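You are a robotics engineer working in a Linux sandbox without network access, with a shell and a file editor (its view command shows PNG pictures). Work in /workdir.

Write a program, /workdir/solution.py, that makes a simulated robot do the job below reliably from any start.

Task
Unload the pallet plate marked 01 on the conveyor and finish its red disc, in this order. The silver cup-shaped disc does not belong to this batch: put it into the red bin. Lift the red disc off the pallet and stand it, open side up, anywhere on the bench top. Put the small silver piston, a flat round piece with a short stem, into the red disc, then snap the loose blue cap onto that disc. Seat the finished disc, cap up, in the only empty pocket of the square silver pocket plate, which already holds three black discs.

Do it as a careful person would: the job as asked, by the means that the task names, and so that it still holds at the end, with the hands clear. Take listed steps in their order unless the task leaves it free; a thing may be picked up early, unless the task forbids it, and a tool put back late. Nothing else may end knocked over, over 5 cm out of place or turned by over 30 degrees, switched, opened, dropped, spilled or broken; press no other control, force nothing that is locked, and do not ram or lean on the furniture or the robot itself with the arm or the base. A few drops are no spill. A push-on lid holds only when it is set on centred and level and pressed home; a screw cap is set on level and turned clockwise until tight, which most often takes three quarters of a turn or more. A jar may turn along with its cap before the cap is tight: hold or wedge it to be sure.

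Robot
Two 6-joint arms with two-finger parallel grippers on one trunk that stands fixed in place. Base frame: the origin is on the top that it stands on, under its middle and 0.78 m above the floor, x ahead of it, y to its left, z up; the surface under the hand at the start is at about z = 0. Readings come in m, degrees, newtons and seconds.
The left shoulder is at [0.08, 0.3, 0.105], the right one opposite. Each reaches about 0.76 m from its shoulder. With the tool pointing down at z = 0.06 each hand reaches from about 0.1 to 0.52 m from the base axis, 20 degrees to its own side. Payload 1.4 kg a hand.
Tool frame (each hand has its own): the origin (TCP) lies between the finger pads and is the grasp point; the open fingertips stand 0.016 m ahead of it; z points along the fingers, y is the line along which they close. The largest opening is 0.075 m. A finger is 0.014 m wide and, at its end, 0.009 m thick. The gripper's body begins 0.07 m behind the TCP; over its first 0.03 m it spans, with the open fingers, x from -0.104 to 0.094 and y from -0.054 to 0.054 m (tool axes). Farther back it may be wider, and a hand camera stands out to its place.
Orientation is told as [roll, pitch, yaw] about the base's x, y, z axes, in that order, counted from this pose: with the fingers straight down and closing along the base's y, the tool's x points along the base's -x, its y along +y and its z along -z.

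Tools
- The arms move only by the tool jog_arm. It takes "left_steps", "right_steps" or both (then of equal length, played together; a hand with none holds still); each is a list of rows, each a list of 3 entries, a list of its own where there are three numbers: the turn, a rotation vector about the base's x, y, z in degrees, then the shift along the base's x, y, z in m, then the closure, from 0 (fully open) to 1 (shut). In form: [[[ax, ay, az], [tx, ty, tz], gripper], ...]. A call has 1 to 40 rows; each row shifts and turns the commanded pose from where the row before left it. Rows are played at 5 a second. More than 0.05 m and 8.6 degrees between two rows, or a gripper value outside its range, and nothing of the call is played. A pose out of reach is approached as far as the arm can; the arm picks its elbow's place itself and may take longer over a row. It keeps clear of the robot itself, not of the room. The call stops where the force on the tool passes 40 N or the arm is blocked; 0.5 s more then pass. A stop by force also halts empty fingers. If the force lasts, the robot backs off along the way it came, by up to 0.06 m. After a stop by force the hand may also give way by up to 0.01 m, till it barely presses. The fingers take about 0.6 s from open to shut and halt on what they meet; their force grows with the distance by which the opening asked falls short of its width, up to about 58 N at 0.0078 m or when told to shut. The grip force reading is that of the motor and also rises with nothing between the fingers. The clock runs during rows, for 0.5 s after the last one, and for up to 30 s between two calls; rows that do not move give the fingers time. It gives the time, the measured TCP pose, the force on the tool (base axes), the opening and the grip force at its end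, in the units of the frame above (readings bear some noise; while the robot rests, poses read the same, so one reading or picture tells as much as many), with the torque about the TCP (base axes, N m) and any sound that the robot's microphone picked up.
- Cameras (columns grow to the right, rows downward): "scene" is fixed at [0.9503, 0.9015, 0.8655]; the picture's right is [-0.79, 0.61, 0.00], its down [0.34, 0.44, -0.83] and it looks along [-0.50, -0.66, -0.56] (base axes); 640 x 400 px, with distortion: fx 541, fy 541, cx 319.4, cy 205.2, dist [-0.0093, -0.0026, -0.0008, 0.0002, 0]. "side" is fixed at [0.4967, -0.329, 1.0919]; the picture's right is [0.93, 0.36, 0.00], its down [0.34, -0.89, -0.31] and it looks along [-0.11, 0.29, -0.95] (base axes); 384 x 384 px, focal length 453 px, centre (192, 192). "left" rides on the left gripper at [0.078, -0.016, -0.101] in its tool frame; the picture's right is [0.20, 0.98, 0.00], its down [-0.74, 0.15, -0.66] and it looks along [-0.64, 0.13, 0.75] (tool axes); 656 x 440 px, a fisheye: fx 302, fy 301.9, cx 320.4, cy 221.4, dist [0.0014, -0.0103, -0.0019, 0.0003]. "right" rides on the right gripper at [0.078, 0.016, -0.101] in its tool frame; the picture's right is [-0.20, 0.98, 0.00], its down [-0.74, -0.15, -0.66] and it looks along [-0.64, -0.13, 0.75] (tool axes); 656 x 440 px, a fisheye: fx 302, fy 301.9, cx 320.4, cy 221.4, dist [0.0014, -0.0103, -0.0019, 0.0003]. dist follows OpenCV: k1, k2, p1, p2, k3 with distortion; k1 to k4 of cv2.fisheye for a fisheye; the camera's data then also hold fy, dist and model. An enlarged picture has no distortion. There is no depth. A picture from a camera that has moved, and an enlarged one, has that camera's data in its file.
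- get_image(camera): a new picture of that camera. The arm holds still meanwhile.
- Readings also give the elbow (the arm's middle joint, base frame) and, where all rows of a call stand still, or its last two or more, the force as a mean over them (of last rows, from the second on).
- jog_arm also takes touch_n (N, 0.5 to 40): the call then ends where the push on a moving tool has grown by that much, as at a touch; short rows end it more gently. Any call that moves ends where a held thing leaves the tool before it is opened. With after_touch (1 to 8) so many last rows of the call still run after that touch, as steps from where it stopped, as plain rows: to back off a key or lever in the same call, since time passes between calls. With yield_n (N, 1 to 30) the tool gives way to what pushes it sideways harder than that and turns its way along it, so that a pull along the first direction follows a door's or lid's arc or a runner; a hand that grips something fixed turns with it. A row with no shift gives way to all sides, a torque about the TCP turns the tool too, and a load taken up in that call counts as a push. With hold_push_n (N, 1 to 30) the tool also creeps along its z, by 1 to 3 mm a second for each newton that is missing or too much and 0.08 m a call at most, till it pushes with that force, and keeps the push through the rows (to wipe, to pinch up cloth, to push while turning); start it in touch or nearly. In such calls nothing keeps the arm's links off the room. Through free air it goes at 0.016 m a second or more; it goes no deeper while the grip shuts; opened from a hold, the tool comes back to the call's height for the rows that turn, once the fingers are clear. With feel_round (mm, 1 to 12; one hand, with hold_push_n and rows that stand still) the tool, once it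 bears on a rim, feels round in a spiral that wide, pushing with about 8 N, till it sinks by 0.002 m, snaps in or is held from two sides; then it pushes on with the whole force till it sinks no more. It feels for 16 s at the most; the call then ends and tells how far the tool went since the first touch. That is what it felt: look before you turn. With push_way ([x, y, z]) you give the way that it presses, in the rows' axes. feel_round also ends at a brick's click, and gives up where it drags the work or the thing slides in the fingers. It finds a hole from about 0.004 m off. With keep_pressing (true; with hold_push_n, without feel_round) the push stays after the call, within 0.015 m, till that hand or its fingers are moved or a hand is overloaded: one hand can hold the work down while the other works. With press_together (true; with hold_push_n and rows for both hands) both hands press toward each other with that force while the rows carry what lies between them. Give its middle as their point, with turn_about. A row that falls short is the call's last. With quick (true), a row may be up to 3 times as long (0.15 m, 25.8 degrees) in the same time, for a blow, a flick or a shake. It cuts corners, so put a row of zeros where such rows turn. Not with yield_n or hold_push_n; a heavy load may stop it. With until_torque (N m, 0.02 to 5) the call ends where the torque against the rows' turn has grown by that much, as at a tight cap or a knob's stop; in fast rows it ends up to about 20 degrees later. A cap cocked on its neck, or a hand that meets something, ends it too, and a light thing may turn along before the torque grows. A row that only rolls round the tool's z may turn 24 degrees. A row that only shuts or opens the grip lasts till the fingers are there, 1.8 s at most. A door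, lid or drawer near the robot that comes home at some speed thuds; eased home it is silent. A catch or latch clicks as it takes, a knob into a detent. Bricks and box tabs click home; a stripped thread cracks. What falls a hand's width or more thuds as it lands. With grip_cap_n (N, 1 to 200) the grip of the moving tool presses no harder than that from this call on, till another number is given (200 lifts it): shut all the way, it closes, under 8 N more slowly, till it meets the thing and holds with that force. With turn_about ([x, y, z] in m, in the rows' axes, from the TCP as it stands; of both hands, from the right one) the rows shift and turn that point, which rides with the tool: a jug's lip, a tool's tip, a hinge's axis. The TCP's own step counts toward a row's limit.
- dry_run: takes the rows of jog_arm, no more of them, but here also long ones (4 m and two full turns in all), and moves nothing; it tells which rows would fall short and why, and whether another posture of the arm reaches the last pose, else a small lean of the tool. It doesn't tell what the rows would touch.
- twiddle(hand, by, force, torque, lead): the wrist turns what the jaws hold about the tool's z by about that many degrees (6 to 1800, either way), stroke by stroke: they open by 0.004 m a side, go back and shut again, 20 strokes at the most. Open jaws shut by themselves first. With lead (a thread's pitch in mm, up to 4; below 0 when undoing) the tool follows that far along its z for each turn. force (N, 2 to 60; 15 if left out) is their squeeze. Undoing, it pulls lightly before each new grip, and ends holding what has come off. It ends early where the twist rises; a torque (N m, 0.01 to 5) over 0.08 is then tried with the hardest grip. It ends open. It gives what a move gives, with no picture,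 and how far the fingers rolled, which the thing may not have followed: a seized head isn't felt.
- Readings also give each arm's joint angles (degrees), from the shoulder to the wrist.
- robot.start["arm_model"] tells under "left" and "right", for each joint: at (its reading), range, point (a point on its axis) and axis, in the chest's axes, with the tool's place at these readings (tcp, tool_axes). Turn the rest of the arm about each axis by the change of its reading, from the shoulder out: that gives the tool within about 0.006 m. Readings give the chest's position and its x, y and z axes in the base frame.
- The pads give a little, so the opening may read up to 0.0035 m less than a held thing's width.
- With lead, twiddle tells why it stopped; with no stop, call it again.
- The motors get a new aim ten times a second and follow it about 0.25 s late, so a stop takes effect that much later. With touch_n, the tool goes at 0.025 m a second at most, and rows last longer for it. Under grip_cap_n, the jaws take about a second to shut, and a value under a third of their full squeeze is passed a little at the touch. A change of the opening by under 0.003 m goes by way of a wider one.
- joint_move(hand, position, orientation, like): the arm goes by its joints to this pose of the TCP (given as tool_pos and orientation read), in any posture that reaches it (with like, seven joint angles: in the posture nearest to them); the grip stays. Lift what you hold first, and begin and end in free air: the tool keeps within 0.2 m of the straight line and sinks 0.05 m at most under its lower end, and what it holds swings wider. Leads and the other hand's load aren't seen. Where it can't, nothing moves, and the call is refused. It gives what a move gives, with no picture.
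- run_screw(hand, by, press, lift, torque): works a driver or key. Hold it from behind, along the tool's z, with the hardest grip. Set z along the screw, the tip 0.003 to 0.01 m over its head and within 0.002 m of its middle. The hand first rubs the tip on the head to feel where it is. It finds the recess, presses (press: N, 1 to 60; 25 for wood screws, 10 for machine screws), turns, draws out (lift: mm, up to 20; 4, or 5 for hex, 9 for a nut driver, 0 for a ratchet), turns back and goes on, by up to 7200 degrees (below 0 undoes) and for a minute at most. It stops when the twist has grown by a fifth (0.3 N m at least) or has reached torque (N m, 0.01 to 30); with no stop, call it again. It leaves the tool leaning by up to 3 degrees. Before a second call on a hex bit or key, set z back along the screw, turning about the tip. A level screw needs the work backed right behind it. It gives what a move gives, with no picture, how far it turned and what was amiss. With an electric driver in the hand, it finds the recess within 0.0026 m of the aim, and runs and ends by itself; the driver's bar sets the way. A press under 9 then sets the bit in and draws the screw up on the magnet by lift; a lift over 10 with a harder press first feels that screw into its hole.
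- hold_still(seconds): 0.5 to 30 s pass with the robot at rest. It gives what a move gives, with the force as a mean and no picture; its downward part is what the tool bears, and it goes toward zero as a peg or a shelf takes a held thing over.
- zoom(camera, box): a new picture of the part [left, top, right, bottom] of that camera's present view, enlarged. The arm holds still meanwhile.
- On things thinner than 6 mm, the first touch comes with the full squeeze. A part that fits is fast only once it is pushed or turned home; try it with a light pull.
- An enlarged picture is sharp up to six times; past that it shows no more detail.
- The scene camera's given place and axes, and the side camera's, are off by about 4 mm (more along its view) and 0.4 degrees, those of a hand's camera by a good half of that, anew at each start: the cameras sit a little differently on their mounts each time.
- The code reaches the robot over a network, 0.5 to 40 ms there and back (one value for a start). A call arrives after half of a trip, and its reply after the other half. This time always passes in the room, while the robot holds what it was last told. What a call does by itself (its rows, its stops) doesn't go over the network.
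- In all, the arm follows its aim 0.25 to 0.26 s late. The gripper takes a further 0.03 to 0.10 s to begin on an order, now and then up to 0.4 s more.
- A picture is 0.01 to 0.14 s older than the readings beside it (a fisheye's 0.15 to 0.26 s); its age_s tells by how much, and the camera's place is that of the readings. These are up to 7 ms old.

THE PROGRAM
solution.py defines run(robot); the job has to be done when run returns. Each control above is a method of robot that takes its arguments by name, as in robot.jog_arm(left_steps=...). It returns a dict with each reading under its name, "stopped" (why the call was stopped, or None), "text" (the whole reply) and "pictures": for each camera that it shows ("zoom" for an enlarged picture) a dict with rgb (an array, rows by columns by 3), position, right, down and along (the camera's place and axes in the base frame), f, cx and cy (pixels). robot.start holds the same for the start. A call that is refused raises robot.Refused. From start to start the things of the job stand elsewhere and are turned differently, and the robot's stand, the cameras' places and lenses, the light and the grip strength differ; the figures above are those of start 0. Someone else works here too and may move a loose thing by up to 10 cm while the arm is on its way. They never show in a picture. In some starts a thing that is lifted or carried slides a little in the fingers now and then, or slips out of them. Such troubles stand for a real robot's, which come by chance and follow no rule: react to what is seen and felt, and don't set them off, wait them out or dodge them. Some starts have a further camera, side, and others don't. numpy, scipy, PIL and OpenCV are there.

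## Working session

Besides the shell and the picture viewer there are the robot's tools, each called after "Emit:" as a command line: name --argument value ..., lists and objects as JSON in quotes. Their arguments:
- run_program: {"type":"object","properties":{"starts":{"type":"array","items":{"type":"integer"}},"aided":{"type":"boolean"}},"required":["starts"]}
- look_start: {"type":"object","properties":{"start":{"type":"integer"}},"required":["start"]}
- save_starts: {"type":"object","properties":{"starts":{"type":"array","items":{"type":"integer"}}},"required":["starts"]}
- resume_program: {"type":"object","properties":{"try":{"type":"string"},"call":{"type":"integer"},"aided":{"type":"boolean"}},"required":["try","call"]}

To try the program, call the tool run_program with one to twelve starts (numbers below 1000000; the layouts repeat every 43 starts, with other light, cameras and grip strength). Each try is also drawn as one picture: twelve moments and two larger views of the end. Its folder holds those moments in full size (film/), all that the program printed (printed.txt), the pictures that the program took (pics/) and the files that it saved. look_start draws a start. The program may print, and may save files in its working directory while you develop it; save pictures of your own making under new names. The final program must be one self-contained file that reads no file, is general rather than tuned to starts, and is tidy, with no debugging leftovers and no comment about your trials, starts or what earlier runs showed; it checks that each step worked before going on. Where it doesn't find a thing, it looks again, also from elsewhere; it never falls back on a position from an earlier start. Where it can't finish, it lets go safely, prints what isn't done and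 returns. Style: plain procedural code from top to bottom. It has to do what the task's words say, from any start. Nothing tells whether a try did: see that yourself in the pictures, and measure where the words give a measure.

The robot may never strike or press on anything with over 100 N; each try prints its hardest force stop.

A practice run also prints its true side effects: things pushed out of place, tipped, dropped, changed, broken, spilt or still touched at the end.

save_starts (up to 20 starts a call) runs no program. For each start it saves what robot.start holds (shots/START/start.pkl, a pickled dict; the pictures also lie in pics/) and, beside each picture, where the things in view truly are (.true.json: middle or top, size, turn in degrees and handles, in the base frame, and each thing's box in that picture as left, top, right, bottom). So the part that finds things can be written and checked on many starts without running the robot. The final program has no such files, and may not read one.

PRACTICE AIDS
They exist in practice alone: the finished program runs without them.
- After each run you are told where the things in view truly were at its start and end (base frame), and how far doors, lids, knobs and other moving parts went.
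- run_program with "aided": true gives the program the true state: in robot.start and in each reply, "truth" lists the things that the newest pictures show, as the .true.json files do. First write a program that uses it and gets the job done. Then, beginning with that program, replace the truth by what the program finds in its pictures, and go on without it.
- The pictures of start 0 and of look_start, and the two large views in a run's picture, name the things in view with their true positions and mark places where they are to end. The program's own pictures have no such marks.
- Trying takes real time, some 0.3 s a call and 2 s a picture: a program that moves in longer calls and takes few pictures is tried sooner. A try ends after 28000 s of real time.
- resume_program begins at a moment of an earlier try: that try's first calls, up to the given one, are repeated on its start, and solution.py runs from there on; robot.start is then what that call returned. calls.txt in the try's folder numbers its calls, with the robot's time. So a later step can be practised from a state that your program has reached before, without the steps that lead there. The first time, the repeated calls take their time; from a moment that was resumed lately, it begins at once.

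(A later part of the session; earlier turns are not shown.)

```bash
cd /workdir; cat src/p2_see.py src/p3_spot.py
```

```text
# ---------------------------------------------------------------- pictures

def project(view, points):
    """Pixels at which a view shows these places."""
    x, y, z = np.moveaxis((points - view.eye) @ view.axes, -1, 0)
    if view.fisheye is None:
        scale = 1 / np.maximum(z, 1e-3)
    else:
        radius = np.hypot(x, y) + 1e-12
        angle = np.arctan2(radius, z)
        scale = angle * np.polyval(view.fisheye, angle * angle) / radius
    return np.stack([x * scale, y * scale], -1) * view.focal + view.centre


def rays(view, pixels):
    """Directions in which a wide view's pixels look."""
    flat = (pixels - view.centre) / view.focal
    radius = np.linalg.norm(flat, axis=-1, keepdims=True)
    angle = radius
    for _ in range(3):
        angle = radius / np.polyval(view.fisheye, angle * angle)
    return np.concatenate([unit(flat) * np.sin(angle), np.cos(angle)], -1) @ view.axes.T


def look_up(image, pixels):
    """The image's values at the nearest pixels; those outside get the border's."""
    index = np.clip(np.rint(pixels).astype(int), 0, [image.shape[1] - 1, image.shape[0] - 1])
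    return image[index[..., 1], index[..., 0]]


def channels(rgb, blur):
    """Brightness, redness and blueness on a log scale, so that steps do not depend on the light."""
    log = np.log(cv2.GaussianBlur(rgb.astype(np.float32), (0, 0), blur) + 12)
    return np.dstack([log.mean(2), log[..., 0] - log[..., 1], log[..., 2] - log[..., 1]])


def slopes_of(rgb, blur):
    image = channels(rgb, blur)
    return np.stack([cv2.Sobel(image, -1, 1, 0), cv2.Sobel(image, -1, 0, 1)], 2) / 4


def hide(view, points):
    """Mark what lies behind the hull of these places as not to be used."""
    hull = cv2.convexHull(np.clip(project(view, points), -3000, 3000).astype(np.int32))
    cv2.fillConvexPoly(view.usable, hull, 0)


def drum(foot, axis, radius, low, high):
    """Points on the two rims of a cylinder, whose sizes are in mm."""
    first, second = across(axis)
    angles = np.linspace(0, 2 * np.pi, 24)[:, None]
    ring = radius * (np.cos(angles) * first + np.sin(angles) * second)
    return foot + MM * np.vstack([ring + low * axis, ring + high * axis])


def hide_held(job, view):
    held, shape = job.held, SHAPES[job.held.name]
    foot, axis = view.tool_pos + view.tool_axes @ held.foot, view.tool_axes @ held.axis
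    hide(view, drum(foot, axis, shape.radius + 1, 0, 8 if held.name == "piston" else shape.height))


def camera_pose(picture):
    axes = Rotation.from_matrix(np.array([picture["right"], picture["down"], picture["along"]]).T)
    return np.array(picture["position"]), axes.as_matrix()


def place_view(job, view):
    """Set a view's camera and hand to where they were, by the latest joint offsets."""
    view.eye, view.axes = corrected(job, view.hand, view.joints, *view.read)
    mount_pos, mount_axes = job.mount[view.hand]
    view.tool_axes = view.axes @ mount_axes.T
    view.tool_pos = view.eye - view.tool_axes @ mount_pos
    return view


def make_view(job, hand, picture):
    view = SimpleNamespace(
        hand=hand, rgb=picture["rgb"], joints=joint_angles(job, hand), read=camera_pose(picture),
        focal=np.array([picture["f"], picture.get("fy", picture["f"])]), centre=np.array([picture["cx"], picture["cy"]]),
        fisheye=np.r_[1, picture["dist"]][::-1] if picture.get("model") == "fisheye" else None)
    place_view(job, view)
    view.usable = np.pad(np.ones(np.subtract(view.rgb.shape[:2], 6), np.uint8), 3)
    if view.fisheye is not None:
        rows, columns = np.indices(view.usable.shape)
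        view.usable[np.hypot(columns - view.centre[0], rows - view.centre[1]) > LENS_ANGLE * view.focal[0]] = 0
    half = opening(job, hand) / MM / 2
    for side in (1, -1):
        for pair in zip(FINGER_COVER, FINGER_COVER[1:]):
            corners = [[x, side * (half + y), z] for z, front, back, thick in pair for x in (front, back) for y in (-1, thick)]
            hide(view, view.tool_pos + MM * np.array(corners) @ view.tool_axes.T)
    hide(view, view.tool_pos + MM * np.array([[x, y, -68] for x in (-106, 0) for y in range(-50, 51, 20)]) @ view.tool_axes.T)
    return view


def wide_view(job, hand):
    view = make_view(job, hand, job.robot.get_image(camera=hand)["pictures"][hand])
    if job.held and job.held.hand == hand:
        hide_held(job, view)
    view.slopes = slopes_of(view.rgb, 1.1)
    view.bare = bare_bench(view)
    view.colour = channels(view.rgb, 1.0)
    view.colour -= np.median(view.colour[(view.bare if view.bare.any() else view.usable) > 0], 0)
    job.views.append(view)
    return view


def close_view(job, hand, middle, radius):
    """An enlarged picture of the ball of this radius round middle; None where the camera does not see it."""
    lens = job.lens[hand]
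    pos, axes = pose(job, hand)
    lens.eye, lens.axes = pos + axes @ job.mount[hand][0], axes @ job.mount[hand][1]
    pixel, size = project(lens, middle), np.array(lens.rgb.shape[1::-1])
    if not look_up(np.pad(np.ones(size[::-1] - 8), 4), pixel):
        return None
    half = np.clip(radius * lens.focal[0] / np.linalg.norm(middle - lens.eye), 45, 150)
    pixel = np.clip(pixel, half, size - half)
    box = [int(edge) for edge in np.r_[pixel - half, pixel + half]]
    return make_view(job, hand, job.robot.zoom(camera=hand, box=box)["pictures"]["zoom"])


def bare_bench(view):
    """Which pixels of a wide view show empty bench: those of large smooth patches."""
    edges = np.linalg.norm(view.slopes, axis=(2, 3)) > 0.05
    count, specks, stats, _ = cv2.connectedComponentsWithStats(edges.astype(np.uint8))
    edges &= (stats[:, cv2.CC_STAT_AREA] > 25)[specks]
    smooth = cv2.erode((~edges & (view.usable > 0)).astype(np.uint8), np.ones((5, 5)))
    count, patches = cv2.connectedComponents(smooth, connectivity=4)
    near = CELLS[apart(CELLS, view.eye) < 2 * view.eye[2]]
    areas = np.bincount(look_up(patches, project(view, near)), minlength=count) * CELL ** 2
    areas[0] = 0
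    return cv2.dilate((areas >= max(1e-3, min(0.03, areas.max())))[patches].astype(np.uint8), np.ones((7, 7))) & view.usable


# ------------------------------------------------------------ round things

def round_shape(radius, height, level, arcs, sides=()):
    """Edge points of a turned part, in mm from the middle of its foot, which stands at level (m).

    An arc is (radius, height, from, to, rounding, step), its angles counted from the side that
    faces the camera; a side is (radius, from, to, step). step is how the picture's channels
    change across that edge, going outward.
    """
    rows = [(r, z, np.radians(angle), 0, rounding, *step) for r, z, first, last, rounding, step in arcs
            for angle in np.linspace(first, last, max(4, int((last - first) * r / 80)))]
    rows += [(r, z, 0, side, 0, *step) for r, low, high, step in sides
             for side in (1, -1) for z in np.arange(low, high, 1.5)]
    return SimpleNamespace(radius=radius, height=height, level=level, edges=np.array(rows))


ANY, RED, BLUE, DARK, LIGHT = (0, 0, 0), (0, -1, 0), (0, 0.7, -0.7), (1, 0, 0), (-1, 0, 0)
RED_FOOT, RED_WALL = (19, 1, -80, 80, 1, RED), (19.95, 3, 23, RED)
RED_TOP = [(19, 24, 100, 260, 1, RED), (16, 24, -70, 70, -1, DARK)]
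SILVER_TOP = [(19, 24, 95, 265, 1, ANY), (16, 24, -70, 70, -1, ANY)]
SHAPES = {
    "red disc": round_shape(20, 25, 0, [RED_FOOT] + RED_TOP, [RED_WALL]),
    "red disc on the pallet": round_shape(20, 25, PALLET_SEAT, RED_TOP, [(19.95, 7, 23, RED)]),
    "finished disc": round_shape(20, 29, 0, [RED_FOOT, (19, 28, 100, 260, 1, BLUE), (19.95, 25.1, -70, 70, 0, BLUE)], [RED_WALL]),
    "silver disc": round_shape(20, 25, 0, [(19, 1, -80, 80, 1, ANY)] + SILVER_TOP, [(19.95, 3, 23, ANY)]),
    "silver disc on the pallet": round_shape(20, 25, PALLET_SEAT, SILVER_TOP + [(22, 4, -80, 80, 0, ANY)], [(19.95, 7, 23, ANY)]),
    "cap": round_shape(20, 8, 0, [(19.95, 4.2, -80, 80, 0, BLUE), (19, 7, 100, 260, 1, BLUE)]),
    "piston": round_shape(15, 16, 0, [(13.75, 3.1, -90, 90, 1, DARK), (14.45, 3.8, -70, 70, 0, LIGHT),
                                      (13.45, 5.1, 110, 250, 1, ANY)], [(3.7, 8, 15, ANY)]),
    "pocket": round_shape(22, 7, POCKET_FLOOR, [(22, 7, -180, 176, 0, ANY)]),
}


def outline(view, edges, foot, axis):
    """Pixels of a shape's edge points, and their outward normals, for one foot or for many."""
    radius, height, angle, side, rounding = edges[:, :5].T[..., None]
    foot = foot[..., None, :]
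    toward = view.eye - foot - ((view.eye - foot) @ axis)[..., None] * axis
    angle = angle + side * np.arccos(np.minimum(1, MM * radius / np.linalg.norm(toward, axis=-1, keepdims=True)))
    toward = unit(toward)
    sideways = np.cross(axis, toward)
    cos, sin = np.cos(angle), np.sin(angle)
    points = foot + MM * (height * axis + radius * (cos * toward + sin * sideways))
    tangents = np.where(side, side * axis, cos * sideways - sin * toward)
    points += MM * rounding * unit(np.cross(tangents, view.eye - points))
    pixels = project(view, points)
    return pixels, unit(project(view, points + 1e-4 * tangents) - pixels)[..., ::-1] * [-1, 1]


def response(steps, wanted):
    """How strongly steps in the channels go the way that is wanted; any way counts where none is."""
    return np.where(wanted.any(-1), (steps * wanted).sum(-1), np.linalg.norm(steps, axis=-1))


def scan(view, slopes, edges, feet, axis):
    """How well a shape's outline lies on the picture's edges, for each of many places."""
    scores = []
    for some in np.array_split(feet, len(feet) // 2000 + 1):
        pixels, normals = outline(view, edges, some, axis)
        slope, normals = look_up(slopes, pixels), normals[..., None]
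        over = response(slope[..., 0, :] * normals[..., 0, :] + slope[..., 1, :] * normals[..., 1, :], edges[:, 5:])
        along = np.linalg.norm(slope[..., 0, :] * normals[..., 1, :] - slope[..., 1, :] * normals[..., 0, :], axis=-1)
        worth = over / (np.abs(over) + 0.05) - 0.6 * along / (along + 0.05)
        scores.append((worth * look_up(view.usable, pixels)).mean(1))
    return np.concatenate(scores)


def rough_foot(view, shape, guess, axis, reach, depth):
    """The place near guess at which the shape's outline best meets the picture's edges."""
    sight = guess + MM * shape.edges[0, 1] * axis - view.eye
    scale = pixels_per_mm(view, guess)
    step = max(0.7, reach / 20)
    offsets = np.arange(-reach, reach + step, step)
    offsets = np.array([(a, b) for a in offsets for b in offsets if np.hypot(a, b) <= reach]) @ across(unit(sight)) * MM
    feet = np.vstack([guess + (sight + offsets) * stretch - sight for stretch in np.arange(1 - depth, 1.001 + depth, 0.03)])
    slopes = slopes_of(view.rgb, max(0.9, 0.8 * step * scale)) * max(1, 0.9 * step * scale)
    return feet[scan(view, slopes, shape.edges[::2], feet, axis).argmax()]


def pixels_per_mm(view, place):
    spans = project(view, place + MM * np.array(across(unit(place - view.eye)))) - project(view, place)
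    return np.sqrt(abs(np.linalg.det(spans)))


def locate(view, name, guess, axis=UP, reach=12, depth=0.06, give=4.0):
    """Fit a shape to an enlarged view, starting within reach (mm) of guess and about give degrees of axis.

    It returns the foot, the axis, and as fit the share of the outline that lies on edges.
    """
    shape, scale = SHAPES[name], pixels_per_mm(view, guess)
    image, leans = channels(view.rgb, max(0.6, 0.12 * scale)), np.radians(across(axis))
    state = np.r_[rough_foot(view, shape, guess, axis, reach, depth) / MM, 0, 0]
    step = max(0.25, 0.05 * scale)
    width = max(2, round(0.2 * scale / step))

    def draw(state):
        return outline(view, shape.edges, state[:3] * MM, unit(axis + state[3:] @ leans))

    for span in (1.5, 1.0, 0.7, 0.5):
        pixels, normals = draw(state)
        count = int(max(span * scale, 1.5) / step) + width
        offsets = np.arange(-count, count + 1) * step
        lines = pixels[:, None] + offsets[:, None] * normals[:, None]
        profiles = np.mean([cv2.remap(image, (lines + aside * scale * normals[:, None, ::-1] * [1, -1]).astype(np.float32),
                                      None, cv2.INTER_LINEAR) for aside in (-0.3, 0, 0.3)], 0)
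        steps = response(profiles[:, 2 * width:] - profiles[:, :-2 * width], shape.edges[:, None, 5:])
        best, strength, shown = steps.argmax(1), steps.max(1), look_up(view.usable, pixels) > 0
        good = shown & (best > 0) & (best < steps.shape[1] - 1) & (strength > 0.03)
        if good.sum() < 12:
            return SimpleNamespace(foot=guess, axis=axis, fit=0.0)
        found = pixels + offsets[best + width, None] * normals
        weights = np.sqrt(strength[good] / (strength[good] + 0.05))
        solution = least_squares(
            lambda x: np.r_[((draw(x)[0] - found) * normals).sum(1)[good] * weights / scale, 0.3 * x[3:] / give],
            state, loss="soft_l1" if span > 1.2 else "cauchy", f_scale=span / 3, x_scale=[1, 1, 1, give, give], max_nfev=15)
        state = solution.x
    close = np.abs(solution.fun[:-2] / weights) < max(0.3, 0.6 / scale)
    return SimpleNamespace(foot=state[:3] * MM, axis=unit(axis + state[3:] @ leans),
                           fit=close.sum() / max(shown.sum(), 0.6 * len(shown)))


def calibrate(job, view, sighting, height, axis_noise):
    """Refine the arm's joint offsets by a thing known to stand upright at this height, and move the sighting along."""
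    hand = view.hand
    seen_foot, seen_axis = (sighting.foot - view.eye) @ view.axes, sighting.axis @ view.axes
    points, hinges = forward(job, hand, view.joints + job.offset[hand])[2:]
    slopes = np.radians(np.vstack([np.cross(hinges, UP).T[:2], np.cross(hinges, sighting.foot - points).T[2:]]))
    doubt = job.doubt[hand] + np.diag((0.15 * OFFSET_SPREAD) ** 2)
    noise = np.diag([np.radians(axis_noise), np.radians(axis_noise), 0.006 * np.linalg.norm(seen_foot)]) ** 2
    gain = doubt @ slopes.T @ np.linalg.inv(slopes @ doubt @ slopes.T + noise)
    job.offset[hand][TURNING_JOINTS] -= gain @ np.r_[sighting.axis[:2], sighting.foot[2] - height]
    job.doubt[hand] = doubt - gain @ slopes @ doubt
    for earlier in job.views + [view]:
        place_view(job, earlier)
    sighting.foot, sighting.axis = view.eye + view.axes @ seen_foot, view.axes @ seen_axis


# ------------------------------------------- first sightings in a wide view

def ring(radius, count=24):
    return radius * np.array([heading(yaw) for yaw in np.arange(count) * 360 / count])


def on_level(view, wanted, height, reach=0.6):
    """Where every other one of the wanted pixels meets the level at this height."""
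    looks = rays(view, 2 * np.argwhere((wanted & (view.usable > 0))[::2, ::2])[:, ::-1])
    drop = view.eye[2] - height
    looks = looks[looks[:, 2] < -abs(drop) / reach]
    return view.eye - looks * drop / looks[:, 2:]


def peaks(places, scores, least):
    """The best few places that lie apart, each after its score."""
    found, scores = [], scores.copy()
    while len(found) < 3 and len(scores) and scores.max() > least:
        found.append((scores.max(), places[scores.argmax()]))
        scores[apart(places, found[-1][1]) < 0.04] = -1
    return found


def coloured_places(view, wanted, shape, height):
    """Feet of the coloured patches whose size puts them near this height."""
    count, patches, stats, middles = cv2.connectedComponentsWithStats((wanted & (view.usable > 0)).astype(np.uint8))
    found = []
    for (_, _, wide, tall, area), middle in zip(stats[1:], middles[1:]):
        look = rays(view, middle)
        if area < 120 or area < 0.45 * wide * tall or look[2] > -0.1:
            continue
        angle = np.arccos(look @ view.axes[:, 2])
        face = np.pi * shape.radius ** 2 * -look[2] + 1.6 * shape.radius * shape.height * np.hypot(*look[:2])
        distance = MM * view.focal[0] * np.sqrt(face / (area * np.sinc(angle / np.pi)))
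        foot = view.eye + distance * look - MM * shape.height / 2 * UP
        if abs(foot[2] - height) < 0.02 + 0.08 * distance and distance < 0.65:
            found.append((1 - abs(foot[2] - height) / 0.05, foot))
    return found


def grey_places(view, radius, height):
    """Feet of small round things without colour that stand mostly clear on the bench."""
    middles = on_level(view, (view.bare == 0) & (np.abs(view.colour[..., 1:]).max(2) < 0.25), MM * height)
    clear = look_up(view.bare, project(view, middles[:, None] + ring(MM * (1.2 * radius + 9)))).mean(1)
    filled = 1 - look_up(view.bare, project(view, middles[:, None] + ring(MM * 0.6 * radius, 8))).mean(1)
    likely = (clear > 0.35) & (filled > 0.7)
    rim = round_shape(radius, 0, 0, [(radius, 0, -180, 172, 0, ANY)]).edges[::2]
    scores = scan(view, view.slopes, rim, middles[likely], UP) + 0.3 * clear[likely]
    return peaks(middles[likely] * FLAT, scores, 0.5)


def pocket_places(view):
    """Floors of the round pockets that make a square with three dark discs."""
    dark = cv2.blur(((view.colour[..., 0] < -0.9) | (view.colour[..., 2] - view.colour[..., 1] > 0.7)).astype(np.float32), (11, 11))
    rims = on_level(view, (dark < 0.3) & (np.abs(view.colour[..., 1]) < 0.25)
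                    & (ndimage.minimum_filter(view.bare, 45) == 0), PLATE_TOP)
    beside = look_up(dark, project(view, rims[:, None] + ring(POCKET_PITCH) + 0.012 * UP))
    opposite = look_up(dark, project(view, rims[:, None] + ring(POCKET_PITCH * 2 ** 0.5) + 0.012 * UP))
    square = np.minimum(opposite, np.minimum(np.roll(beside, 3, 1), np.roll(beside, -3, 1))).max(1)
    likely = (square > 0.4) & (beside.mean(1) < 0.45)
    floors = rims[likely] * FLAT + POCKET_FLOOR * UP
    return peaks(floors, scan(view, view.slopes, SHAPES["pocket"].edges[::4], floors, UP) + 0.2 * square[likely], 0.5)


def bin_places(view):
    """Middles of the bin's floor that make its silhouette cover a brick-red patch."""
    brick = (view.colour[..., 1] > 0.3) & (np.abs(view.colour[..., 2] + 0.14) < 0.17) & (view.usable > 0)
    count, patches, stats, middles = cv2.connectedComponentsWithStats(
        cv2.morphologyEx(brick.astype(np.uint8), cv2.MORPH_CLOSE, np.ones((5, 5))))
    corners = np.array([[x, y, z] for x, z in BIN_PROFILE for y in (-BIN_HALF_WIDTH, 0, BIN_HALF_WIDTH)])
    usable, found = view.usable[::2, ::2] > 0, []
    for label in np.flatnonzero(stats[1:, cv2.CC_STAT_AREA] > 900) + 1:
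        look, patch = rays(view, middles[label]), patches[::2, ::2] == label
        if look[2] > -0.3:
            continue

        def misfit(state):
            hull = project(view, state * FLAT + corners @ rotation(UP * state[2] * 10).T) / 2
            cover = np.zeros(patch.shape, np.uint8)
            cv2.fillConvexPoly(cover, cv2.convexHull(np.clip(8 * hull, -9999, 9999).astype(np.int32)), 1, shift=3)
            cover = (cover > 0) & usable
            return -(cover & patch).sum() / (cover | patch).sum()

        start = (view.eye - look * (view.eye[2] - 0.025) / look[2]) * FLAT
        starts = [start + UP * yaw / 10 for yaw in np.arange(6) * np.pi / 3]
        best = min((minimize(misfit, state, method="Nelder-Mead", options=dict(
            initial_simplex=state + 0.025 * np.eye(4)[:, 1:], xatol=1e-3, fatol=5e-3)) for state in starts), key=lambda fit: fit.fun)
        if best.fun < -0.6:
            found.append((-best.fun, best.x * FLAT))
    return found


def silver_places(view, red):
    """Feet of grey cups that stand one seat's pitch from the red disc on its pallet."""
    feet = red + np.vstack([ring(SEAT_PITCH + more, 400) for more in (-0.002, 0, 0.002)])
    return peaks(feet, scan(view, view.slopes, SHAPES["silver disc on the pallet"].edges, feet, UP), 0.1)


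def places(job, view, name):
    """Where a wide view seems to show the thing, as (score, foot), the likeliest first."""
    shape = SHAPES.get(name)
    if name == "bin":
        found = bin_places(view)
    elif name == "pocket":
        found = pocket_places(view)
    elif name == "piston":
        found = grey_places(view, 14.5, 3)
    elif name == "silver disc":
        found = grey_places(view, 22, 12)
    elif name == "silver disc on the pallet":
        found = silver_places(view, job.places["red disc on the pallet"])
    elif name == "cap":
        found = coloured_places(view, view.colour[..., 2] - view.colour[..., 1] > 0.3, shape, 0)
    else:
        wanted = (view.colour[..., 1] > 0.5) & (view.colour[..., 2] > 0.03)
        if name == "finished disc":
            blue = cv2.dilate((view.colour[..., 2] - view.colour[..., 1] > 0.3).astype(np.uint8), np.ones((3, 3))) > 0
            wanted = ndimage.binary_propagation(wanted, mask=wanted | blue)
        found = coloured_places(view, wanted, shape, shape.level)
    return sorted(found, key=lambda entry: -entry[0])
```

```bash
cd /workdir; cat src/p4_plan.py src/p5_find.py src/p6_hand.py
```

```text
# ---------------------------------------------------------------- planning

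def hand_points(width):
    """Points on the outside of a hand that is open this wide, in its tool frame; those of the fingers come first."""
    half = width / MM / 2
    points = [(x, side * (half + y), z) for z, front, thick in FINGER_CUTS for side in (1, -1)
              for x, y in ((7, thick), (7, 0), ((front + 7) / 2, thick), (front, 4))]
    points += [(x, side * (max(wide, half + 31) if wide > 50 else wide), z) for x, z, wide in BODY_CUTS for side in (-1, 0, 1)]
    return MM * np.array(points)


def room_map(job, cleared=()):
    """For each cell of the bench, its distance from what is not known to be bare; cleared lists (place, radius) to leave out."""
    bare = np.zeros(CELLS.shape[:2], bool)
    for view in job.views:
        pixels, slant = project(view, CELLS), apart(CELLS, view.eye) / view.eye[2]
        bare[(look_up(view.usable, pixels) > 0) & (slant < 1)] = False
        bare |= (look_up(view.bare, pixels) > 0) & (slant < 2.2)
    for place, radius in cleared:
        bare |= apart(CELLS, place) < radius
    return CELL * (ndimage.distance_transform_edt(bare) - ndimage.distance_transform_edt(~bare))


def room_at(room, points):
    return look_up(room, (points - CELLS[0, 0])[..., 1::-1] / CELL)


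def headroom(job, points):
    """Least distance of these points from the conveyor, the pallet, the arms' columns and the mast."""
    least = apart(points, STILL).min() - 0.05
    for hand in HANDS:
        least = min(least, np.maximum(apart(points, arm_base(job, hand)) - 0.055, points[:, 2] - 0.15).min())
    if job.pallet:
        local = (points - job.pallet.origin) @ job.pallet.axes
        for low, high in CONVEYOR_BOXES:
            beyond = np.maximum(low - local, local - high)
            least = min(least, (np.linalg.norm(beyond.clip(0), axis=1) + beyond.max(1).clip(None, 0)).min())
    return least


def tcp_over(foot, axes, tips):
    """The TCP that puts the grip point on the upright through foot, the lowest fingertip corner so high over it."""
    lowest = 0.016 * axes[2, 2] - 0.007 * abs(axes[2, 0])
    return foot - axes @ GRIP_POINT * FLAT + (tips - lowest) * UP


def facing(axes):
    """The level direction in which a hand faces."""
    return unit(np.cross(axes[:, 1], UP))


def hover_over(foot, axes):
    """Where a hand waits, and from where its camera sees the place well, before it goes in."""
    if foot[2] > HOVER:
        return tcp_over(foot, axes, 0.045) - 0.06 * facing(axes)
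    back = 0.002 * max(0, lean(-axes[:, 2]) - 25)
    return tcp_over(foot, axes, 0) * FLAT - back * facing(axes) + HOVER * UP


def risk(job, room, foot, axes, grip):
    """How near a hand that holds a thing at foot comes to anything else: 0 when well clear, 1 at a touch."""
    def nearness(distance):
        return max(0, 1 - distance / 0.015) ** 2

    outside = hand_points(grip.opening) @ axes.T
    pos = tcp_over(foot, axes, grip.tips)
    points = pos + outside
    aside, height = room_at(room, points), points[:, 2]
    fixed = [hover_over(foot, axes)] if foot[2] > HOVER else [pos, pos + 0.02 * UP, pos + 0.04 * UP, hover_over(foot, axes)]
    return (nearness(np.maximum(aside, height - LOW_CLUTTER).min()) + nearness(height[8 * len(FINGER_CUTS):].min())
            + 0.1 * nearness(np.maximum(aside, height - TALL_CLUTTER).min())
            + nearness(headroom(job, np.vstack([at + outside for at in fixed]))))


def best_stance(job, room, hand, foot, tilt, grip, barred):
    """The cheapest way for a hand at this tilt to face a place, as (cost, axes); None where it cannot get there."""
    arm = foot - arm_base(job, hand)
    options = []
    for twist in range(-105, 106, 15):
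        axes = tool_axes(bearing(arm) + twist, tilt)
        if not any(hand == who and apart(foot, where) < 0.005 and np.allclose(axes, how, atol=0.05) for who, where, how in barred):
            options.append((risk(job, room, foot, axes, grip) + 0.003 * abs(twist) + 0.2 * apart(arm, STILL), axes))
    for cost, axes in sorted(options, key=lambda option: option[0])[:8]:
        if all(inverse(job, hand, pos, axes)[1] > 2 for pos in (tcp_over(foot, axes, grip.tips + 0.02), hover_over(foot, axes))):
            return cost, axes
    return None


def within_reach(job, hand, pos, axes):
    """Ask the robot whether the hand gets to this pose without meeting the robot's own body."""
    rows = [[np.degrees(turn).tolist(), by.tolist(), 0.0] for turn, by in swing_rows(job, hand, pos, axes, 0.1)]
    return "body" not in job.robot.dry_run(**{hand + "_steps": rows[:40]})["text"]


def choose(job, hands, stops, grip, tilts=range(5, 56, 5), favourite=None):
    """The hand, and its axes at each (foot, radius) of stops, that carry a thing upright through them at the least risk."""
    room, barred = room_map(job, stops), []
    for _ in range(8):
        plans = []
        for hand in hands:
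            for tilt in tilts:
                stances = [best_stance(job, room, hand, foot, tilt, grip, barred) for foot, _ in stops]
                if all(stances):
                    plans.append(SimpleNamespace(hand=hand, tilt=tilt, axes=[axes for _, axes in stances],
                                                 cost=sum(cost for cost, _ in stances) + 0.006 * abs(tilt - 15)))
        if not plans:
            return None
        plan = min(plans, key=lambda plan: plan.cost - 0.3 * (plan.hand == favourite))
        blocked = [(plan.hand, foot, axes) for (foot, _), axes in zip(stops, plan.axes)
                   if not within_reach(job, plan.hand, tcp_over(foot, axes, grip.tips), axes)]
        say('plan', plan.hand, plan.tilt, [round(bearing(facing(a)) - bearing(f - arm_base(job, plan.hand))) for a, (f, _) in zip(plan.axes, stops)], plan.cost, 'BLOCKED' if blocked else '')
        if not blocked:
            return plan
        barred += blocked
    return None


def work_spot(job, hand, tilt):
    """A free place on the bench between the arms, and how the hand that brings the disc faces it."""
    room = room_map(job)
    spots = CELLS[(np.abs(CELLS[..., 0] - 0.3) < 0.11) & (np.abs(CELLS[..., 1]) < 0.25)][::7]
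    costs = 12 * (0.085 - room_at(room, spots)).clip(0) + 2 * apart(spots, [0.28, 0, 0])
    options = []
    for _ in range(12):
        spot, cost = spots[costs.argmin()], costs.min()
        costs[apart(spots, spot) < 0.03] = np.inf
        stance = best_stance(job, room, hand, spot, tilt, DISC_GRIP, [])
        if stance and room_at(room, spot) > 0.04:
            options.append((cost + stance[0], spot, stance[1]))
    return min(options, key=lambda option: option[0])[1:] if options else (None, None)


# ------------------------------------------------------------------ finding

def survey(job, turns):
    """Sweep both hand cameras over the bench, turned by each (left, right) pair of bearings."""
    for hand in HANDS:
        set_opening(job, hand, 0)
    for bearings in turns:
        play(job, {hand: route_rows(job, hand, *station(job, hand, yaw)) for hand, yaw in zip(HANDS, bearings)})
        for hand in HANDS:
            wide_view(job, hand)


def guesses(job, name):
    """Places to look for a thing: where it was last, then what the wide views show, then what a new survey shows."""
    tried, first = [], 0
    if name in job.places:
        yield job.places[name]
    for turns in (None, SECOND_SURVEY, FIRST_SURVEY):
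        if turns:
            first = len(job.views)
            survey(job, turns)
        seen = [entry for view in job.views[first:][-10:] for entry in places(job, view, name)]
        seen = [(score + 0.1 * sum(other for other, at in seen if apart(at, place) < 0.04), place) for score, place in seen
                if not is_other_thing(job, name, place)]
        fresh = 0
        for _, place in sorted(seen, key=lambda entry: -entry[0]):
            if fresh < 3 and all(apart(place, at) > 0.05 for at in tried):
                tried.append(place)
                fresh += 1
                yield place * FLAT + level_of(name) * UP
        tried = []


def level_of(name):
    return SHAPES[name].level if name in SHAPES else 0.0


def is_other_thing(job, name, place):
    """Whether a grey patch is the pocket plate, or lies too far out, rather than being the piston."""
    return name == "piston" and "pocket" in job.places and apart(place, job.places["pocket"]) < 0.03


def measure(job, hand, name, guess, reach=12, depth=0.06):
    """The foot of a thing that stands upright near guess, from an enlarged picture; None where it does not."""
    shape = SHAPES[name]
    view = close_view(job, hand, guess + MM * shape.height / 2 * UP, MM * (shape.radius + reach + 12))
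    return view and measure_in(job, view, name, guess, reach, depth)


def measure_in(job, view, name, guess, reach=12, depth=0.06):
    shape = SHAPES[name]
    if job.held and job.held.hand == view.hand:
        hide_held(job, view)
    sighting = locate(view, name, guess, reach=reach, depth=depth)
    height = view.eye[2] - (view.eye - sighting.foot) @ sighting.axis
    show(view, name, sighting, guess)
    if sighting.fit < 0.72 or lean(sighting.axis) > 8 or abs(height - shape.level) > 0.016:
        return None
    calibrate(job, view, sighting, shape.level, 2.0 if name in ("piston", "pocket") else 0.7)
    job.places[name] = sighting.foot
    say('     ->', sighting.foot, 'offset', job.offset[view.hand].round(1).tolist())
    return sighting.foot


def sight(job, hand, name, guess, axes):
    """Hover over guess, take a fresh look round, and measure the thing if it is anywhere near."""
    if guess[2] > HOVER:
        yaw = bearing(guess - arm_base(job, hand))
        travel(job, hand, *station(job, hand, yaw, min(0.44, apart(guess, arm_base(job, hand)) - 0.1), 0.29, 43))
    else:
        travel(job, hand, hover_over(guess, axes), axes)
    view = wide_view(job, hand)
    if name == "silver disc on the pallet" and not sight_in(job, view, "red disc on the pallet", job.places["red disc on the pallet"]):
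        return None
    return job.places[name] if sight_in(job, view, name, guess) else None


def sight_in(job, view, name, guess):
    seen = [(score - 2 * apart(place, guess), (place - view.eye) @ view.axes) for score, place in places(job, view, name)
            if apart(place, guess) < 0.16]
    say('sight', view.hand, name, guess, [(round(float(s), 2), (1e3 * (view.eye + view.axes @ p)).round().tolist()) for s, p in seen])
    for _, seen_at in sorted(seen, key=lambda entry: -entry[0])[:2]:
        place = view.eye + view.axes @ seen_at
        if name == "bin":
            job.places[name] = place
            return True
        if measure(job, view.hand, name, place, reach=8, depth=0.12) is not None:
            return True
    return False


def find(job, name, grip, hands=HANDS, onward=(), tilts=range(5, 56, 5)):
    """Find and measure a thing with the hand that suits it best; returns that hand's plan, or None."""
    radius = CLEARED.get(name, 0.03)
    for guess in guesses(job, name):
        plan = choose(job, hands, [(guess, radius + 0.015), *onward], grip, tilts)
        foot = plan and sight(job, plan.hand, name, guess, plan.axes[0])
        if foot is not None:
            hand = plan.hand
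            plan = choose(job, hands, [(foot, radius), *onward], grip, tilts, favourite=hand)
            if plan and (plan.hand == hand or sight(job, plan.hand, name, foot, plan.axes[0]) is not None):
                return plan
    return None


def find_pallet(job):
    """Measure both discs on the pallet; they also tell where the pallet and the conveyor are in the way."""
    plan = find(job, "red disc on the pallet", DISC_GRIP)
    if not plan:
        return False
    view = job.views[-1]
    for _, guess in places(job, view, "silver disc on the pallet"):
        if measure(job, plan.hand, "silver disc on the pallet", guess, reach=6, depth=0.03) is not None:
            red, silver = job.places["red disc on the pallet"], job.places["silver disc on the pallet"]
            left = unit((red - silver) * FLAT) * np.sign(red[1] - silver[1])
            job.pallet = SimpleNamespace(origin=(red + silver) / 2 * FLAT, axes=np.c_[np.cross(left, UP), left, UP])
            return True
    return False


# ----------------------------------------------------------------- handling

def holding(job):
    """Whether the thing that was taken is still between the fingers."""
    if job.held and abs(opening(job, job.held.hand) - job.held.grip.width + 0.0012) > 0.0035:
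        say('LOST', job.held.name, opening(job, job.held.hand))
        job.held = None
    return job.held is not None


def held_pose(job):
    pos, axes = pose(job, job.held.hand)
    return pos + axes @ job.held.foot, axes @ job.held.axis


def take(job, plan, name, grip):
    """Pick up a thing that was just measured, and hover with it; tells whether it is in the hand."""
    hand, axes, foot = plan.hand, plan.axes[0], job.places[name]
    top = MM * SHAPES[name].height
    set_opening(job, hand, grip.opening)
    travel(job, hand, hover_over(foot, axes), axes)
    if foot[2] > HOVER:
        closer = measure(job, hand, name, foot, reach=6, depth=0.03)
        foot = foot if closer is None else closer
        settle(job, hand, tcp_over(foot, axes, grip.tips), axes, 0.002)
    else:
        move(job, hand, tcp_over(foot, axes, top + 0.014), axes, step=0.015)
        foot = measure(job, hand, name, foot)
        if foot is None:
            return False
        settle(job, hand, tcp_over(foot, axes, top + 0.004), axes)
        if grip.feel is None:
            lower(job, hand, top + 0.004 - grip.tips, force=8, step=0.004)
        elif lower(job, hand, top + 0.011 - grip.feel):
            pos = pose(job, hand)[0]
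            say('touch at', pos - tcp_over(foot, axes, grip.feel))
            foot = foot * FLAT + (pos - tcp_over(STILL, axes, grip.feel))[2] * UP
            settle(job, hand, tcp_over(foot, axes, grip.tips), axes, 0.0006)
    squeeze(job, hand, 0, grip_cap_n=grip.force)
    pos, facing_now = pose(job, hand)
    job.held = SimpleNamespace(name=name.replace(" on the pallet", ""), hand=hand, grip=grip, tilt=plan.tilt,
                               foot=(foot - pos) @ facing_now * [1, 0, 1], axis=UP @ facing_now)
    say('gripped', name, opening(job, hand), job.held.foot)
    if not holding(job):
        return False
    raise_by(job, hand, 0.015 if foot[2] > HOVER else 0.03)
    move(job, hand, hover_over(foot, axes), axes, step=0.015)
    return holding(job)


def measure_held(job, view, least=0.75):
    """Update how the thing sits in the fingers, if the view shows it clearly."""
    held = job.held
    guess = view.tool_pos + view.tool_axes @ held.foot
    sighting = locate(view, held.name, guess, view.tool_axes @ held.axis, reach=6, depth=0.03, give=3)
    show(view, 'held ' + held.name, sighting, guess, held.name)
    if sighting.fit > least:
        held.foot, held.axis = (sighting.foot - view.tool_pos) @ view.tool_axes, sighting.axis @ view.tool_axes
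    return sighting.fit > least


def carry_to(job, foot, axis=UP, tolerance=0.001):
    """Bring the held thing's foot to this place, with its axis as given."""
    axes = pose(job, job.held.hand)[1]
    now = axes @ job.held.axis
    axes = rotation(unit(np.cross(now, axis)) * np.arccos(min(1, now @ axis))) @ axes
    settle(job, job.held.hand, foot - axes @ job.held.foot, axes, tolerance)


def line_up(job, seat, gap, tolerance, looks=3):
    """Centre the held thing, level, with its foot gap over the foot of seat; tells whether seat is still there."""
    for _ in range(looks):
        carry_to(job, job.places[seat] + gap * UP, tolerance=tolerance)
        if not holding(job):
            return False
        view = close_view(job, job.held.hand, job.places[seat] + (gap / 2 + 0.006) * UP, 0.032 + gap / 2)
        measure_held(job, view, 0.75 if gap > 0.035 else 0.85)
        if measure_in(job, view, seat, job.places[seat]) is None:
            return False
        foot, axis = view.tool_pos + view.tool_axes @ job.held.foot, view.tool_axes @ job.held.axis
        say('line up', foot - job.places[seat], 'lean', lean(axis))
        if apart(foot, job.places[seat]) < tolerance and lean(axis) < 2:
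            break
    return True


def bring(job, seat, axes, gap):
    """Carry the held thing to its seat, which may have been moved meanwhile, and hold it gap over it."""
    hand = job.held.hand
    travel(job, hand, hover_over(job.places[seat], axes), axes)
    if holding(job) and line_up(job, seat, gap, 0.002, looks=1):
        return True
    if not holding(job):
        return False
    back_out(job, hand)
    plan = find(job, seat, job.held.grip, [hand], tilts=[job.held.tilt])
    if not plan:
        return False
    travel(job, hand, hover_over(job.places[seat], plan.axes[0]), plan.axes[0])
    return holding(job) and line_up(job, seat, gap, 0.002, looks=1)


def press(job, hand, force, **options):
    """Push straight down with this force."""
    return play(job, {hand: [(STILL, STILL)] * 10}, hold_push_n=force, push_way=[0, 0, -1], **options)


def release(job, gap=0.006):
    """Open the fingers by gap a side and draw them straight up, clear of the thing."""
    hand, grip = job.held.hand, job.held.grip
    job.held = None
    squeeze(job, hand, grip.width + 2 * gap)
    raise_by(job, hand, 0.035)


def back_out(job, hand):
    """Go up from the bench to the height at which the hands travel."""
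    pos, axes = pose(job, hand)
    if pos[2] < HOVER - 0.01:
        move(job, hand, hover_over(pos * FLAT, axes), axes, step=0.015)
```

```bash
cd /workdir; cat src/p7_steps.py src/p9_job.py src/dbg.py dev/off.py build.sh
```

```text
# -------------------------------------------------------------------- steps

def discard_silver_disc(job):
    """Put the silver disc into the red bin."""
    if not job.pallet and not find_pallet(job):
        return False
    job.places["bin"] = next(guesses(job, "bin"), None)
    if job.places["bin"] is None:
        del job.places["bin"]
        return False
    hands = [hand for hand in HANDS if apart(job.places["bin"], arm_base(job, hand)) < 0.58] or HANDS
    name = "silver disc on the pallet"
    plan = choose(job, hands, [(job.places[name], 0.03)], DISC_GRIP)
    if not plan or plan.hand != job.views[-1].hand and sight(job, plan.hand, name, job.places[name], None) is None:
        return False
    if not take(job, plan, name, DISC_GRIP):
        return False
    hand = plan.hand
    plan = find(job, "bin", DISC_GRIP, [hand], tilts=range(plan.tilt - 20, plan.tilt + 1, 5))
    if not plan or not holding(job):
        return False
    axes, middle = plan.axes[0], job.places["bin"]
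    travel(job, hand, hover_over(middle, axes), axes)
    move(job, hand, tcp_over(middle, axes, 0.07), axes, step=0.015)
    lower(job, hand, 0.046, force=6, step=0.004)
    release(job, 0.004)
    back_out(job, hand)
    return True


def stand_red_disc(job):
    """Lift the red disc off the pallet and stand it on a free place of the bench."""
    name = "red disc on the pallet"
    plan = find(job, name, DISC_GRIP)
    if not plan or not take(job, plan, name, DISC_GRIP):
        return False
    hand = plan.hand
    spot, axes = work_spot(job, hand, plan.tilt)
    say('spot', spot)
    if spot is None:
        return False
    travel(job, hand, hover_over(spot, axes), axes)
    wide_view(job, hand)
    spot, axes = work_spot(job, hand, plan.tilt)
    say('spot', spot)
    travel(job, hand, hover_over(spot, axes), axes)
    if not holding(job):
        return False
    measure_held(job, close_view(job, hand, held_pose(job)[0] + 0.012 * UP, 0.04))
    carry_to(job, spot + 0.012 * UP, tolerance=0.003)
    touched = lower(job, hand, 0.022)
    say('set down', touched, held_pose(job)[0])
    release(job)
    standing = measure(job, hand, "red disc", spot) is not None
    back_out(job, hand)
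    return standing


def sunk(job):
    """How far the held part's foot is below the red disc's rim."""
    return job.places["red disc"][2] + 0.025 - held_pose(job)[0][2]


def feel_piston_in(job):
    hand = job.held.hand
    if line_up(job, "red disc", 0.027, 0.0004):
        press(job, hand, 4, feel_round=2.5)


def tip_piston_in(job):
    hand = job.held.hand
    ahead = facing(pose(job, hand)[1])
    rim = job.places["red disc"] + 0.025 * UP
    tipped = np.radians(20)
    axis = np.cos(tipped) * UP - np.sin(tipped) * ahead
    reach = 0.0145 * (np.cos(tipped) * ahead + np.sin(tipped) * UP)
    carry_to(job, rim - 0.008 * ahead + 0.004 * UP + reach, axis)
    carry_to(job, rim - 0.011 * ahead - 0.002 * UP + reach, axis)
    shift(job, hand, -0.008 * ahead, step=0.001)
    edge = held_pose(job)[0] - reach - pose(job, hand)[0]
    shift(job, hand, -0.002 * ahead - 0.004 * UP, tipped * np.cross(UP, ahead), step=0.0005, turn_about=edge.tolist(), touch_n=6)
    lower(job, hand, 0.006)


def insert_piston(job):
    """Put the piston into the red disc."""
    disc = job.places["red disc"]
    plan = find(job, "piston", PISTON_GRIP, onward=[(disc + 0.02 * UP, 0.06)])
    if not plan or not take(job, plan, "piston", PISTON_GRIP):
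        return False
    hand = plan.hand
    if not bring(job, "red disc", plan.axes[1], 0.055):
        return False
    for way_in in (feel_piston_in, tip_piston_in) * 3:
        way_in(job)
        if not holding(job):
            return False
        say(way_in.__name__, 'sunk', sunk(job) * 1e3)
        tru('piston', 'disc')
        if sunk(job) > 0.004:
            break
        raise_by(job, hand, 0.004, step=0.002)
        if not line_up(job, "red disc", 0.055, 0.002, looks=1):
            return False
    release(job, 0.002)
    ok = measure(job, hand, "red disc", job.places["red disc"]) is not None
    tru('piston', 'disc')
    back_out(job, hand)
    return ok


def snap_cap(job):
    """Snap the loose cap onto the red disc."""
    disc = job.places["red disc"]
    plan = find(job, "cap", CAP_GRIP, onward=[(disc + CAP_DEPTH * UP, 0.06)])
    if not plan or not take(job, plan, "cap", CAP_GRIP):
        return False
    hand = plan.hand
    if not bring(job, "red disc", plan.axes[1], 0.055):
        return False
    for force in (5, 10, 15, 20):
        if not line_up(job, "red disc", 0.028, 0.0005):
            return False
        heard = lower(job, hand, 0.012)
        reply = press(job, hand, force, feel_round=2.5)
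        say('cap sunk', sunk(job) * 1e3)
        if "snap" in reply["text"]:
            break
        raise_by(job, hand, 0.006, step=0.002)
    release(job)
    ok = measure(job, hand, "finished disc", job.places["red disc"]) is not None
    tru('piston', 'disc', 'cap')
    back_out(job, hand)
    return ok


def seat_disc(job):
    """Seat the finished disc in the empty pocket."""
    if not find(job, "pocket", DISC_GRIP):
        return False
    plan = find(job, "finished disc", DISC_GRIP, onward=[(job.places["pocket"], CLEARED["pocket"])])
    if not plan or not take(job, plan, "finished disc", DISC_GRIP):
        return False
    hand = plan.hand
    if not bring(job, "pocket", plan.axes[1], 0.036):
        return False
    carry_to(job, job.places["pocket"] + 0.011 * UP, tolerance=0.0006)
    lower(job, hand, 0.018)
    say('in pocket', held_pose(job)[0] - job.places["pocket"])
    if held_pose(job)[0][2] > job.places["pocket"][2] + 0.0035:
        press(job, hand, 4, feel_round=5)
        say('in pocket', held_pose(job)[0] - job.places["pocket"])
    release(job, 0.004)
    view = close_view(job, hand, job.places["pocket"] + 0.015 * UP, 0.045)
    show(view, 'cap', locate(view, "cap", job.places["pocket"] + CAP_DEPTH * UP), job.places["pocket"])
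    tru('piston', 'disc', 'cap')
    back_out(job, hand)
    return True


def new_job(robot):
    start = robot.start
    job = SimpleNamespace(
        robot=robot, readings=dict(start), arms=start["arm_model"], chest=np.array(start["chest position"]),
        offset={}, doubt={}, closure={}, mount={}, lens={}, views=[], places={}, held=None, pallet=None)
    for hand in HANDS:
        job.offset[hand], job.doubt[hand], job.closure[hand] = np.zeros(7), np.diag(OFFSET_SPREAD ** 2), 0.0
        pos, axes = read_pose(start, hand)
        eye, facing = camera_pose(start["pictures"][hand])
        job.mount[hand] = (eye - pos) @ axes, axes.T @ facing
        job.lens[hand] = make_view(job, hand, start["pictures"][hand])
    return job


def run(robot):
    job = new_job(robot)
    survey(job, FIRST_SURVEY)
    for step in (discard_silver_disc, stand_red_disc, insert_piston, snap_cap, seat_disc):
        say('=====', step.__name__)
        if not step(job):
            print("Not done:", step.__doc__)
            break


# ---- dev only
import pickle as _pk, time as _time
class _Log:
    def __init__(s,robot): s.r=robot; s.L=[('start',{},_strip(robot.start))]; s.Refused=robot.Refused; s.start=robot.start; s.truth={}; s.note(robot.start)
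    def note(s,r):
        for t in r.get('truth') or []:
            s.truth.setdefault(t['name'],[]).append((len(s.L)-1,t))
    def __getattr__(s,n):
        def f(**k):
            r=getattr(s.r,n)(**k); s.L.append((n,k,_strip(r))); s.note(r)
            ex=[l for l in (r.get('text') or '').split('\n') if l and not l.startswith(('left_','right_','chest','time_s','left joints','right joints'))] if n not in('zoom','get_image') else []
            if ex: say('      #',' | '.join(ex)[:260])
            return r
        return f
def _strip(r):
    r=dict(r)
    if r.get('pictures'): r['pictures']={c:{k:v for k,v in p.items() if k!='rgb'} for c,p in r['pictures'].items()}
    return r
_RB=[None]; _EX=[]
def say(*a):
    a=[np.round(x*1e3,1).tolist() if isinstance(x,np.ndarray) else round(float(x),3) if isinstance(x,(float,np.floating)) else x for x in a]
    print(len(_RB[0].L)-1 if _RB[0] else 0,*a,file=open('out.txt','a'))
def keep(tag,**k): _EX.append((len(_RB[0].L)-1,tag,k))
_run=run
def run(robot):
    rb=_RB[0]=_Log(robot); t=_time.time(); c=_time.process_time()
    try: _run(rb)
    finally:
        say('real',_time.time()-t,'cpu',_time.process_time()-c); _pk.dump((rb.L,_EX),open('log.pkl','wb'))
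def _near(name,foot):
    key={'finished':'disc','red':'disc','silver':'disc','pocket':'silver plate second pocket'}.get(name.split()[0],name); best=None
    L=_RB[0].truth.get(key,[]); L=[t for c,t in L if c==L[-1][0]]
    for t in L:
        p=np.array(t.get('centre',t.get('top')))*1.0
        if 'foot_top_z' in t: p[2]=t['foot_top_z'][0]
        if best is None or np.linalg.norm(p-foot)<np.linalg.norm(best[0]-foot): best=(p,t.get('tilt'))
    return best
def show(view,tag,s,guess,name=None):
    name=name or tag; b=_near(name,s.foot)
    say('   fit',view.hand[0],tag,s.fit,s.foot,'ax',np.degrees(s.axis[:2]).round(1).tolist(),'d',s.foot-guess,*(['err',np.round((s.foot-b[0])*1e3).astype(int).tolist(),b[1]] if b else []))
    keep('fit',name=name,label=tag,fit=s.fit,px=outline(view,SHAPES[name].edges,s.foot,s.axis)[0],guess=(guess-view.eye)@view.axes,foot=(s.foot-view.eye)@view.axes,axis=s.axis@view.axes,up=UP@view.axes,usable=np.packbits(view.usable))
def tru(*names):
    r=_RB[0].L[-1][2].get('truth') or []
    say('   TRUE',[(t['name'],t['centre'],t['tilt']) for t in r if t['name'] in names and t['centre'][2]<.1 and not(t['name']=='disc' and t['size'][2]<.024)])
import pickle,glob,json,os,time,sys
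for _f in sorted(glob.glob('/workdir/src/p*.py')): exec(compile(open(_f).read(),_f,'exec'))
def say(*a): pass
def keep(*a,**k): pass
def truth(s):
    T={}
    for f in glob.glob(f'/workdir/shots/{s%43}/pics/*.true.json'):
        for t in json.load(open(f))['things']:
            p=np.array(t.get('centre',t.get('top'))); n=t['name']
            if n=='piston': T['piston']=p*FLAT
            if 'second pocket' in n: T['pocket']=p; T['cap']=p*FLAT+[-.097,-.193,0]
            if n=='rejects bin': T['bin']=p*FLAT; T['binyaw']=t['yaw']
            if n=='disc' and p[2]>.1: T.setdefault('d',[]).append(p*FLAT+.149*UP)
    d=sorted(T.pop('d'),key=lambda p:p[1]); T['silver']=d[0]; T['red']=d[-1]
    return T
def load(run):
    """yields (call, job-with-readings, hand, picture)"""
    L=pickle.load(open(run+'/log.pkl','rb')); L,EX=L if isinstance(L,tuple) else (L,[]); files=sorted(glob.glob(run+'/pics/*.png')); st=dict(L[0][2]); st['pictures']=dict(st['pictures'])
    if 'arm_model' not in st: st=pickle.load(open(f"/workdir/shots/{int(run.split('start')[1])%43}/start.pkl",'rb'))
    else:
        for c in HANDS: st['pictures'][c]=dict(st['pictures'][c],rgb=cv2.imread(run+f'/pics/000_{c}.png')[:,:,::-1])
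    job=new_job(SimpleNamespace(start=st)); files=[f for f in files if not os.path.basename(f).startswith('000_')]; out=[]; i=0
    for n,(name,k,r) in enumerate(L):
        if n==0: continue
        job.readings.update({a:b for a,b in r.items() if a.startswith(('left','right'))})
        if name in('get_image','zoom'):
            f=files[i]; i+=1
            if k['camera'] in HANDS:
                pic=dict(list(r['pictures'].values())[0],rgb=cv2.imread(f)[:,:,::-1].copy())
                v=make_view(job,k['camera'],pic); v.call=n; v.file=f; v.truth=r.get('truth'); out.append(v)
    return job,out,L,EX
def wide(v):
    v.slopes=slopes_of(v.rgb,1.1); v.bare=bare_bench(v); return v
def tile(ims,cols,out,sc=1):
    ims=[cv2.resize(i,None,fx=sc,fy=sc,interpolation=cv2.INTER_AREA) if sc!=1 else i for i in ims]
    H=max(i.shape[0] for i in ims);W=max(i.shape[1] for i in ims)
    ims=[cv2.copyMakeBorder(i,0,H-i.shape[0],0,W-i.shape[1],0) for i in ims]
    while len(ims)%cols: ims.append(np.zeros_like(ims[0]))
    cv2.imwrite('/workdir/tmp/'+out,np.vstack([np.hstack(ims[i:i+cols]) for i in range(0,len(ims),cols)]))
def mm(v): return np.round(np.asarray(v)*1e3).astype(int).tolist()
def wide(v):
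    v.slopes=slopes_of(v.rgb,1.1); v.bare=bare_bench(v); v.colour=channels(v.rgb,1.0); v.colour-=np.median(v.colour[(v.bare if v.bare.any() else v.usable)>0],0); return v
def show(*a,**k): pass
def tru(*a): pass
cd /workdir; cat src/p?_*.py $1 src/dbg.py > solution.py; python -c "import ast;ast.parse(open('solution.py').read())"; python -m pyflakes solution.py 2>/dev/null | grep -v redefinition
```

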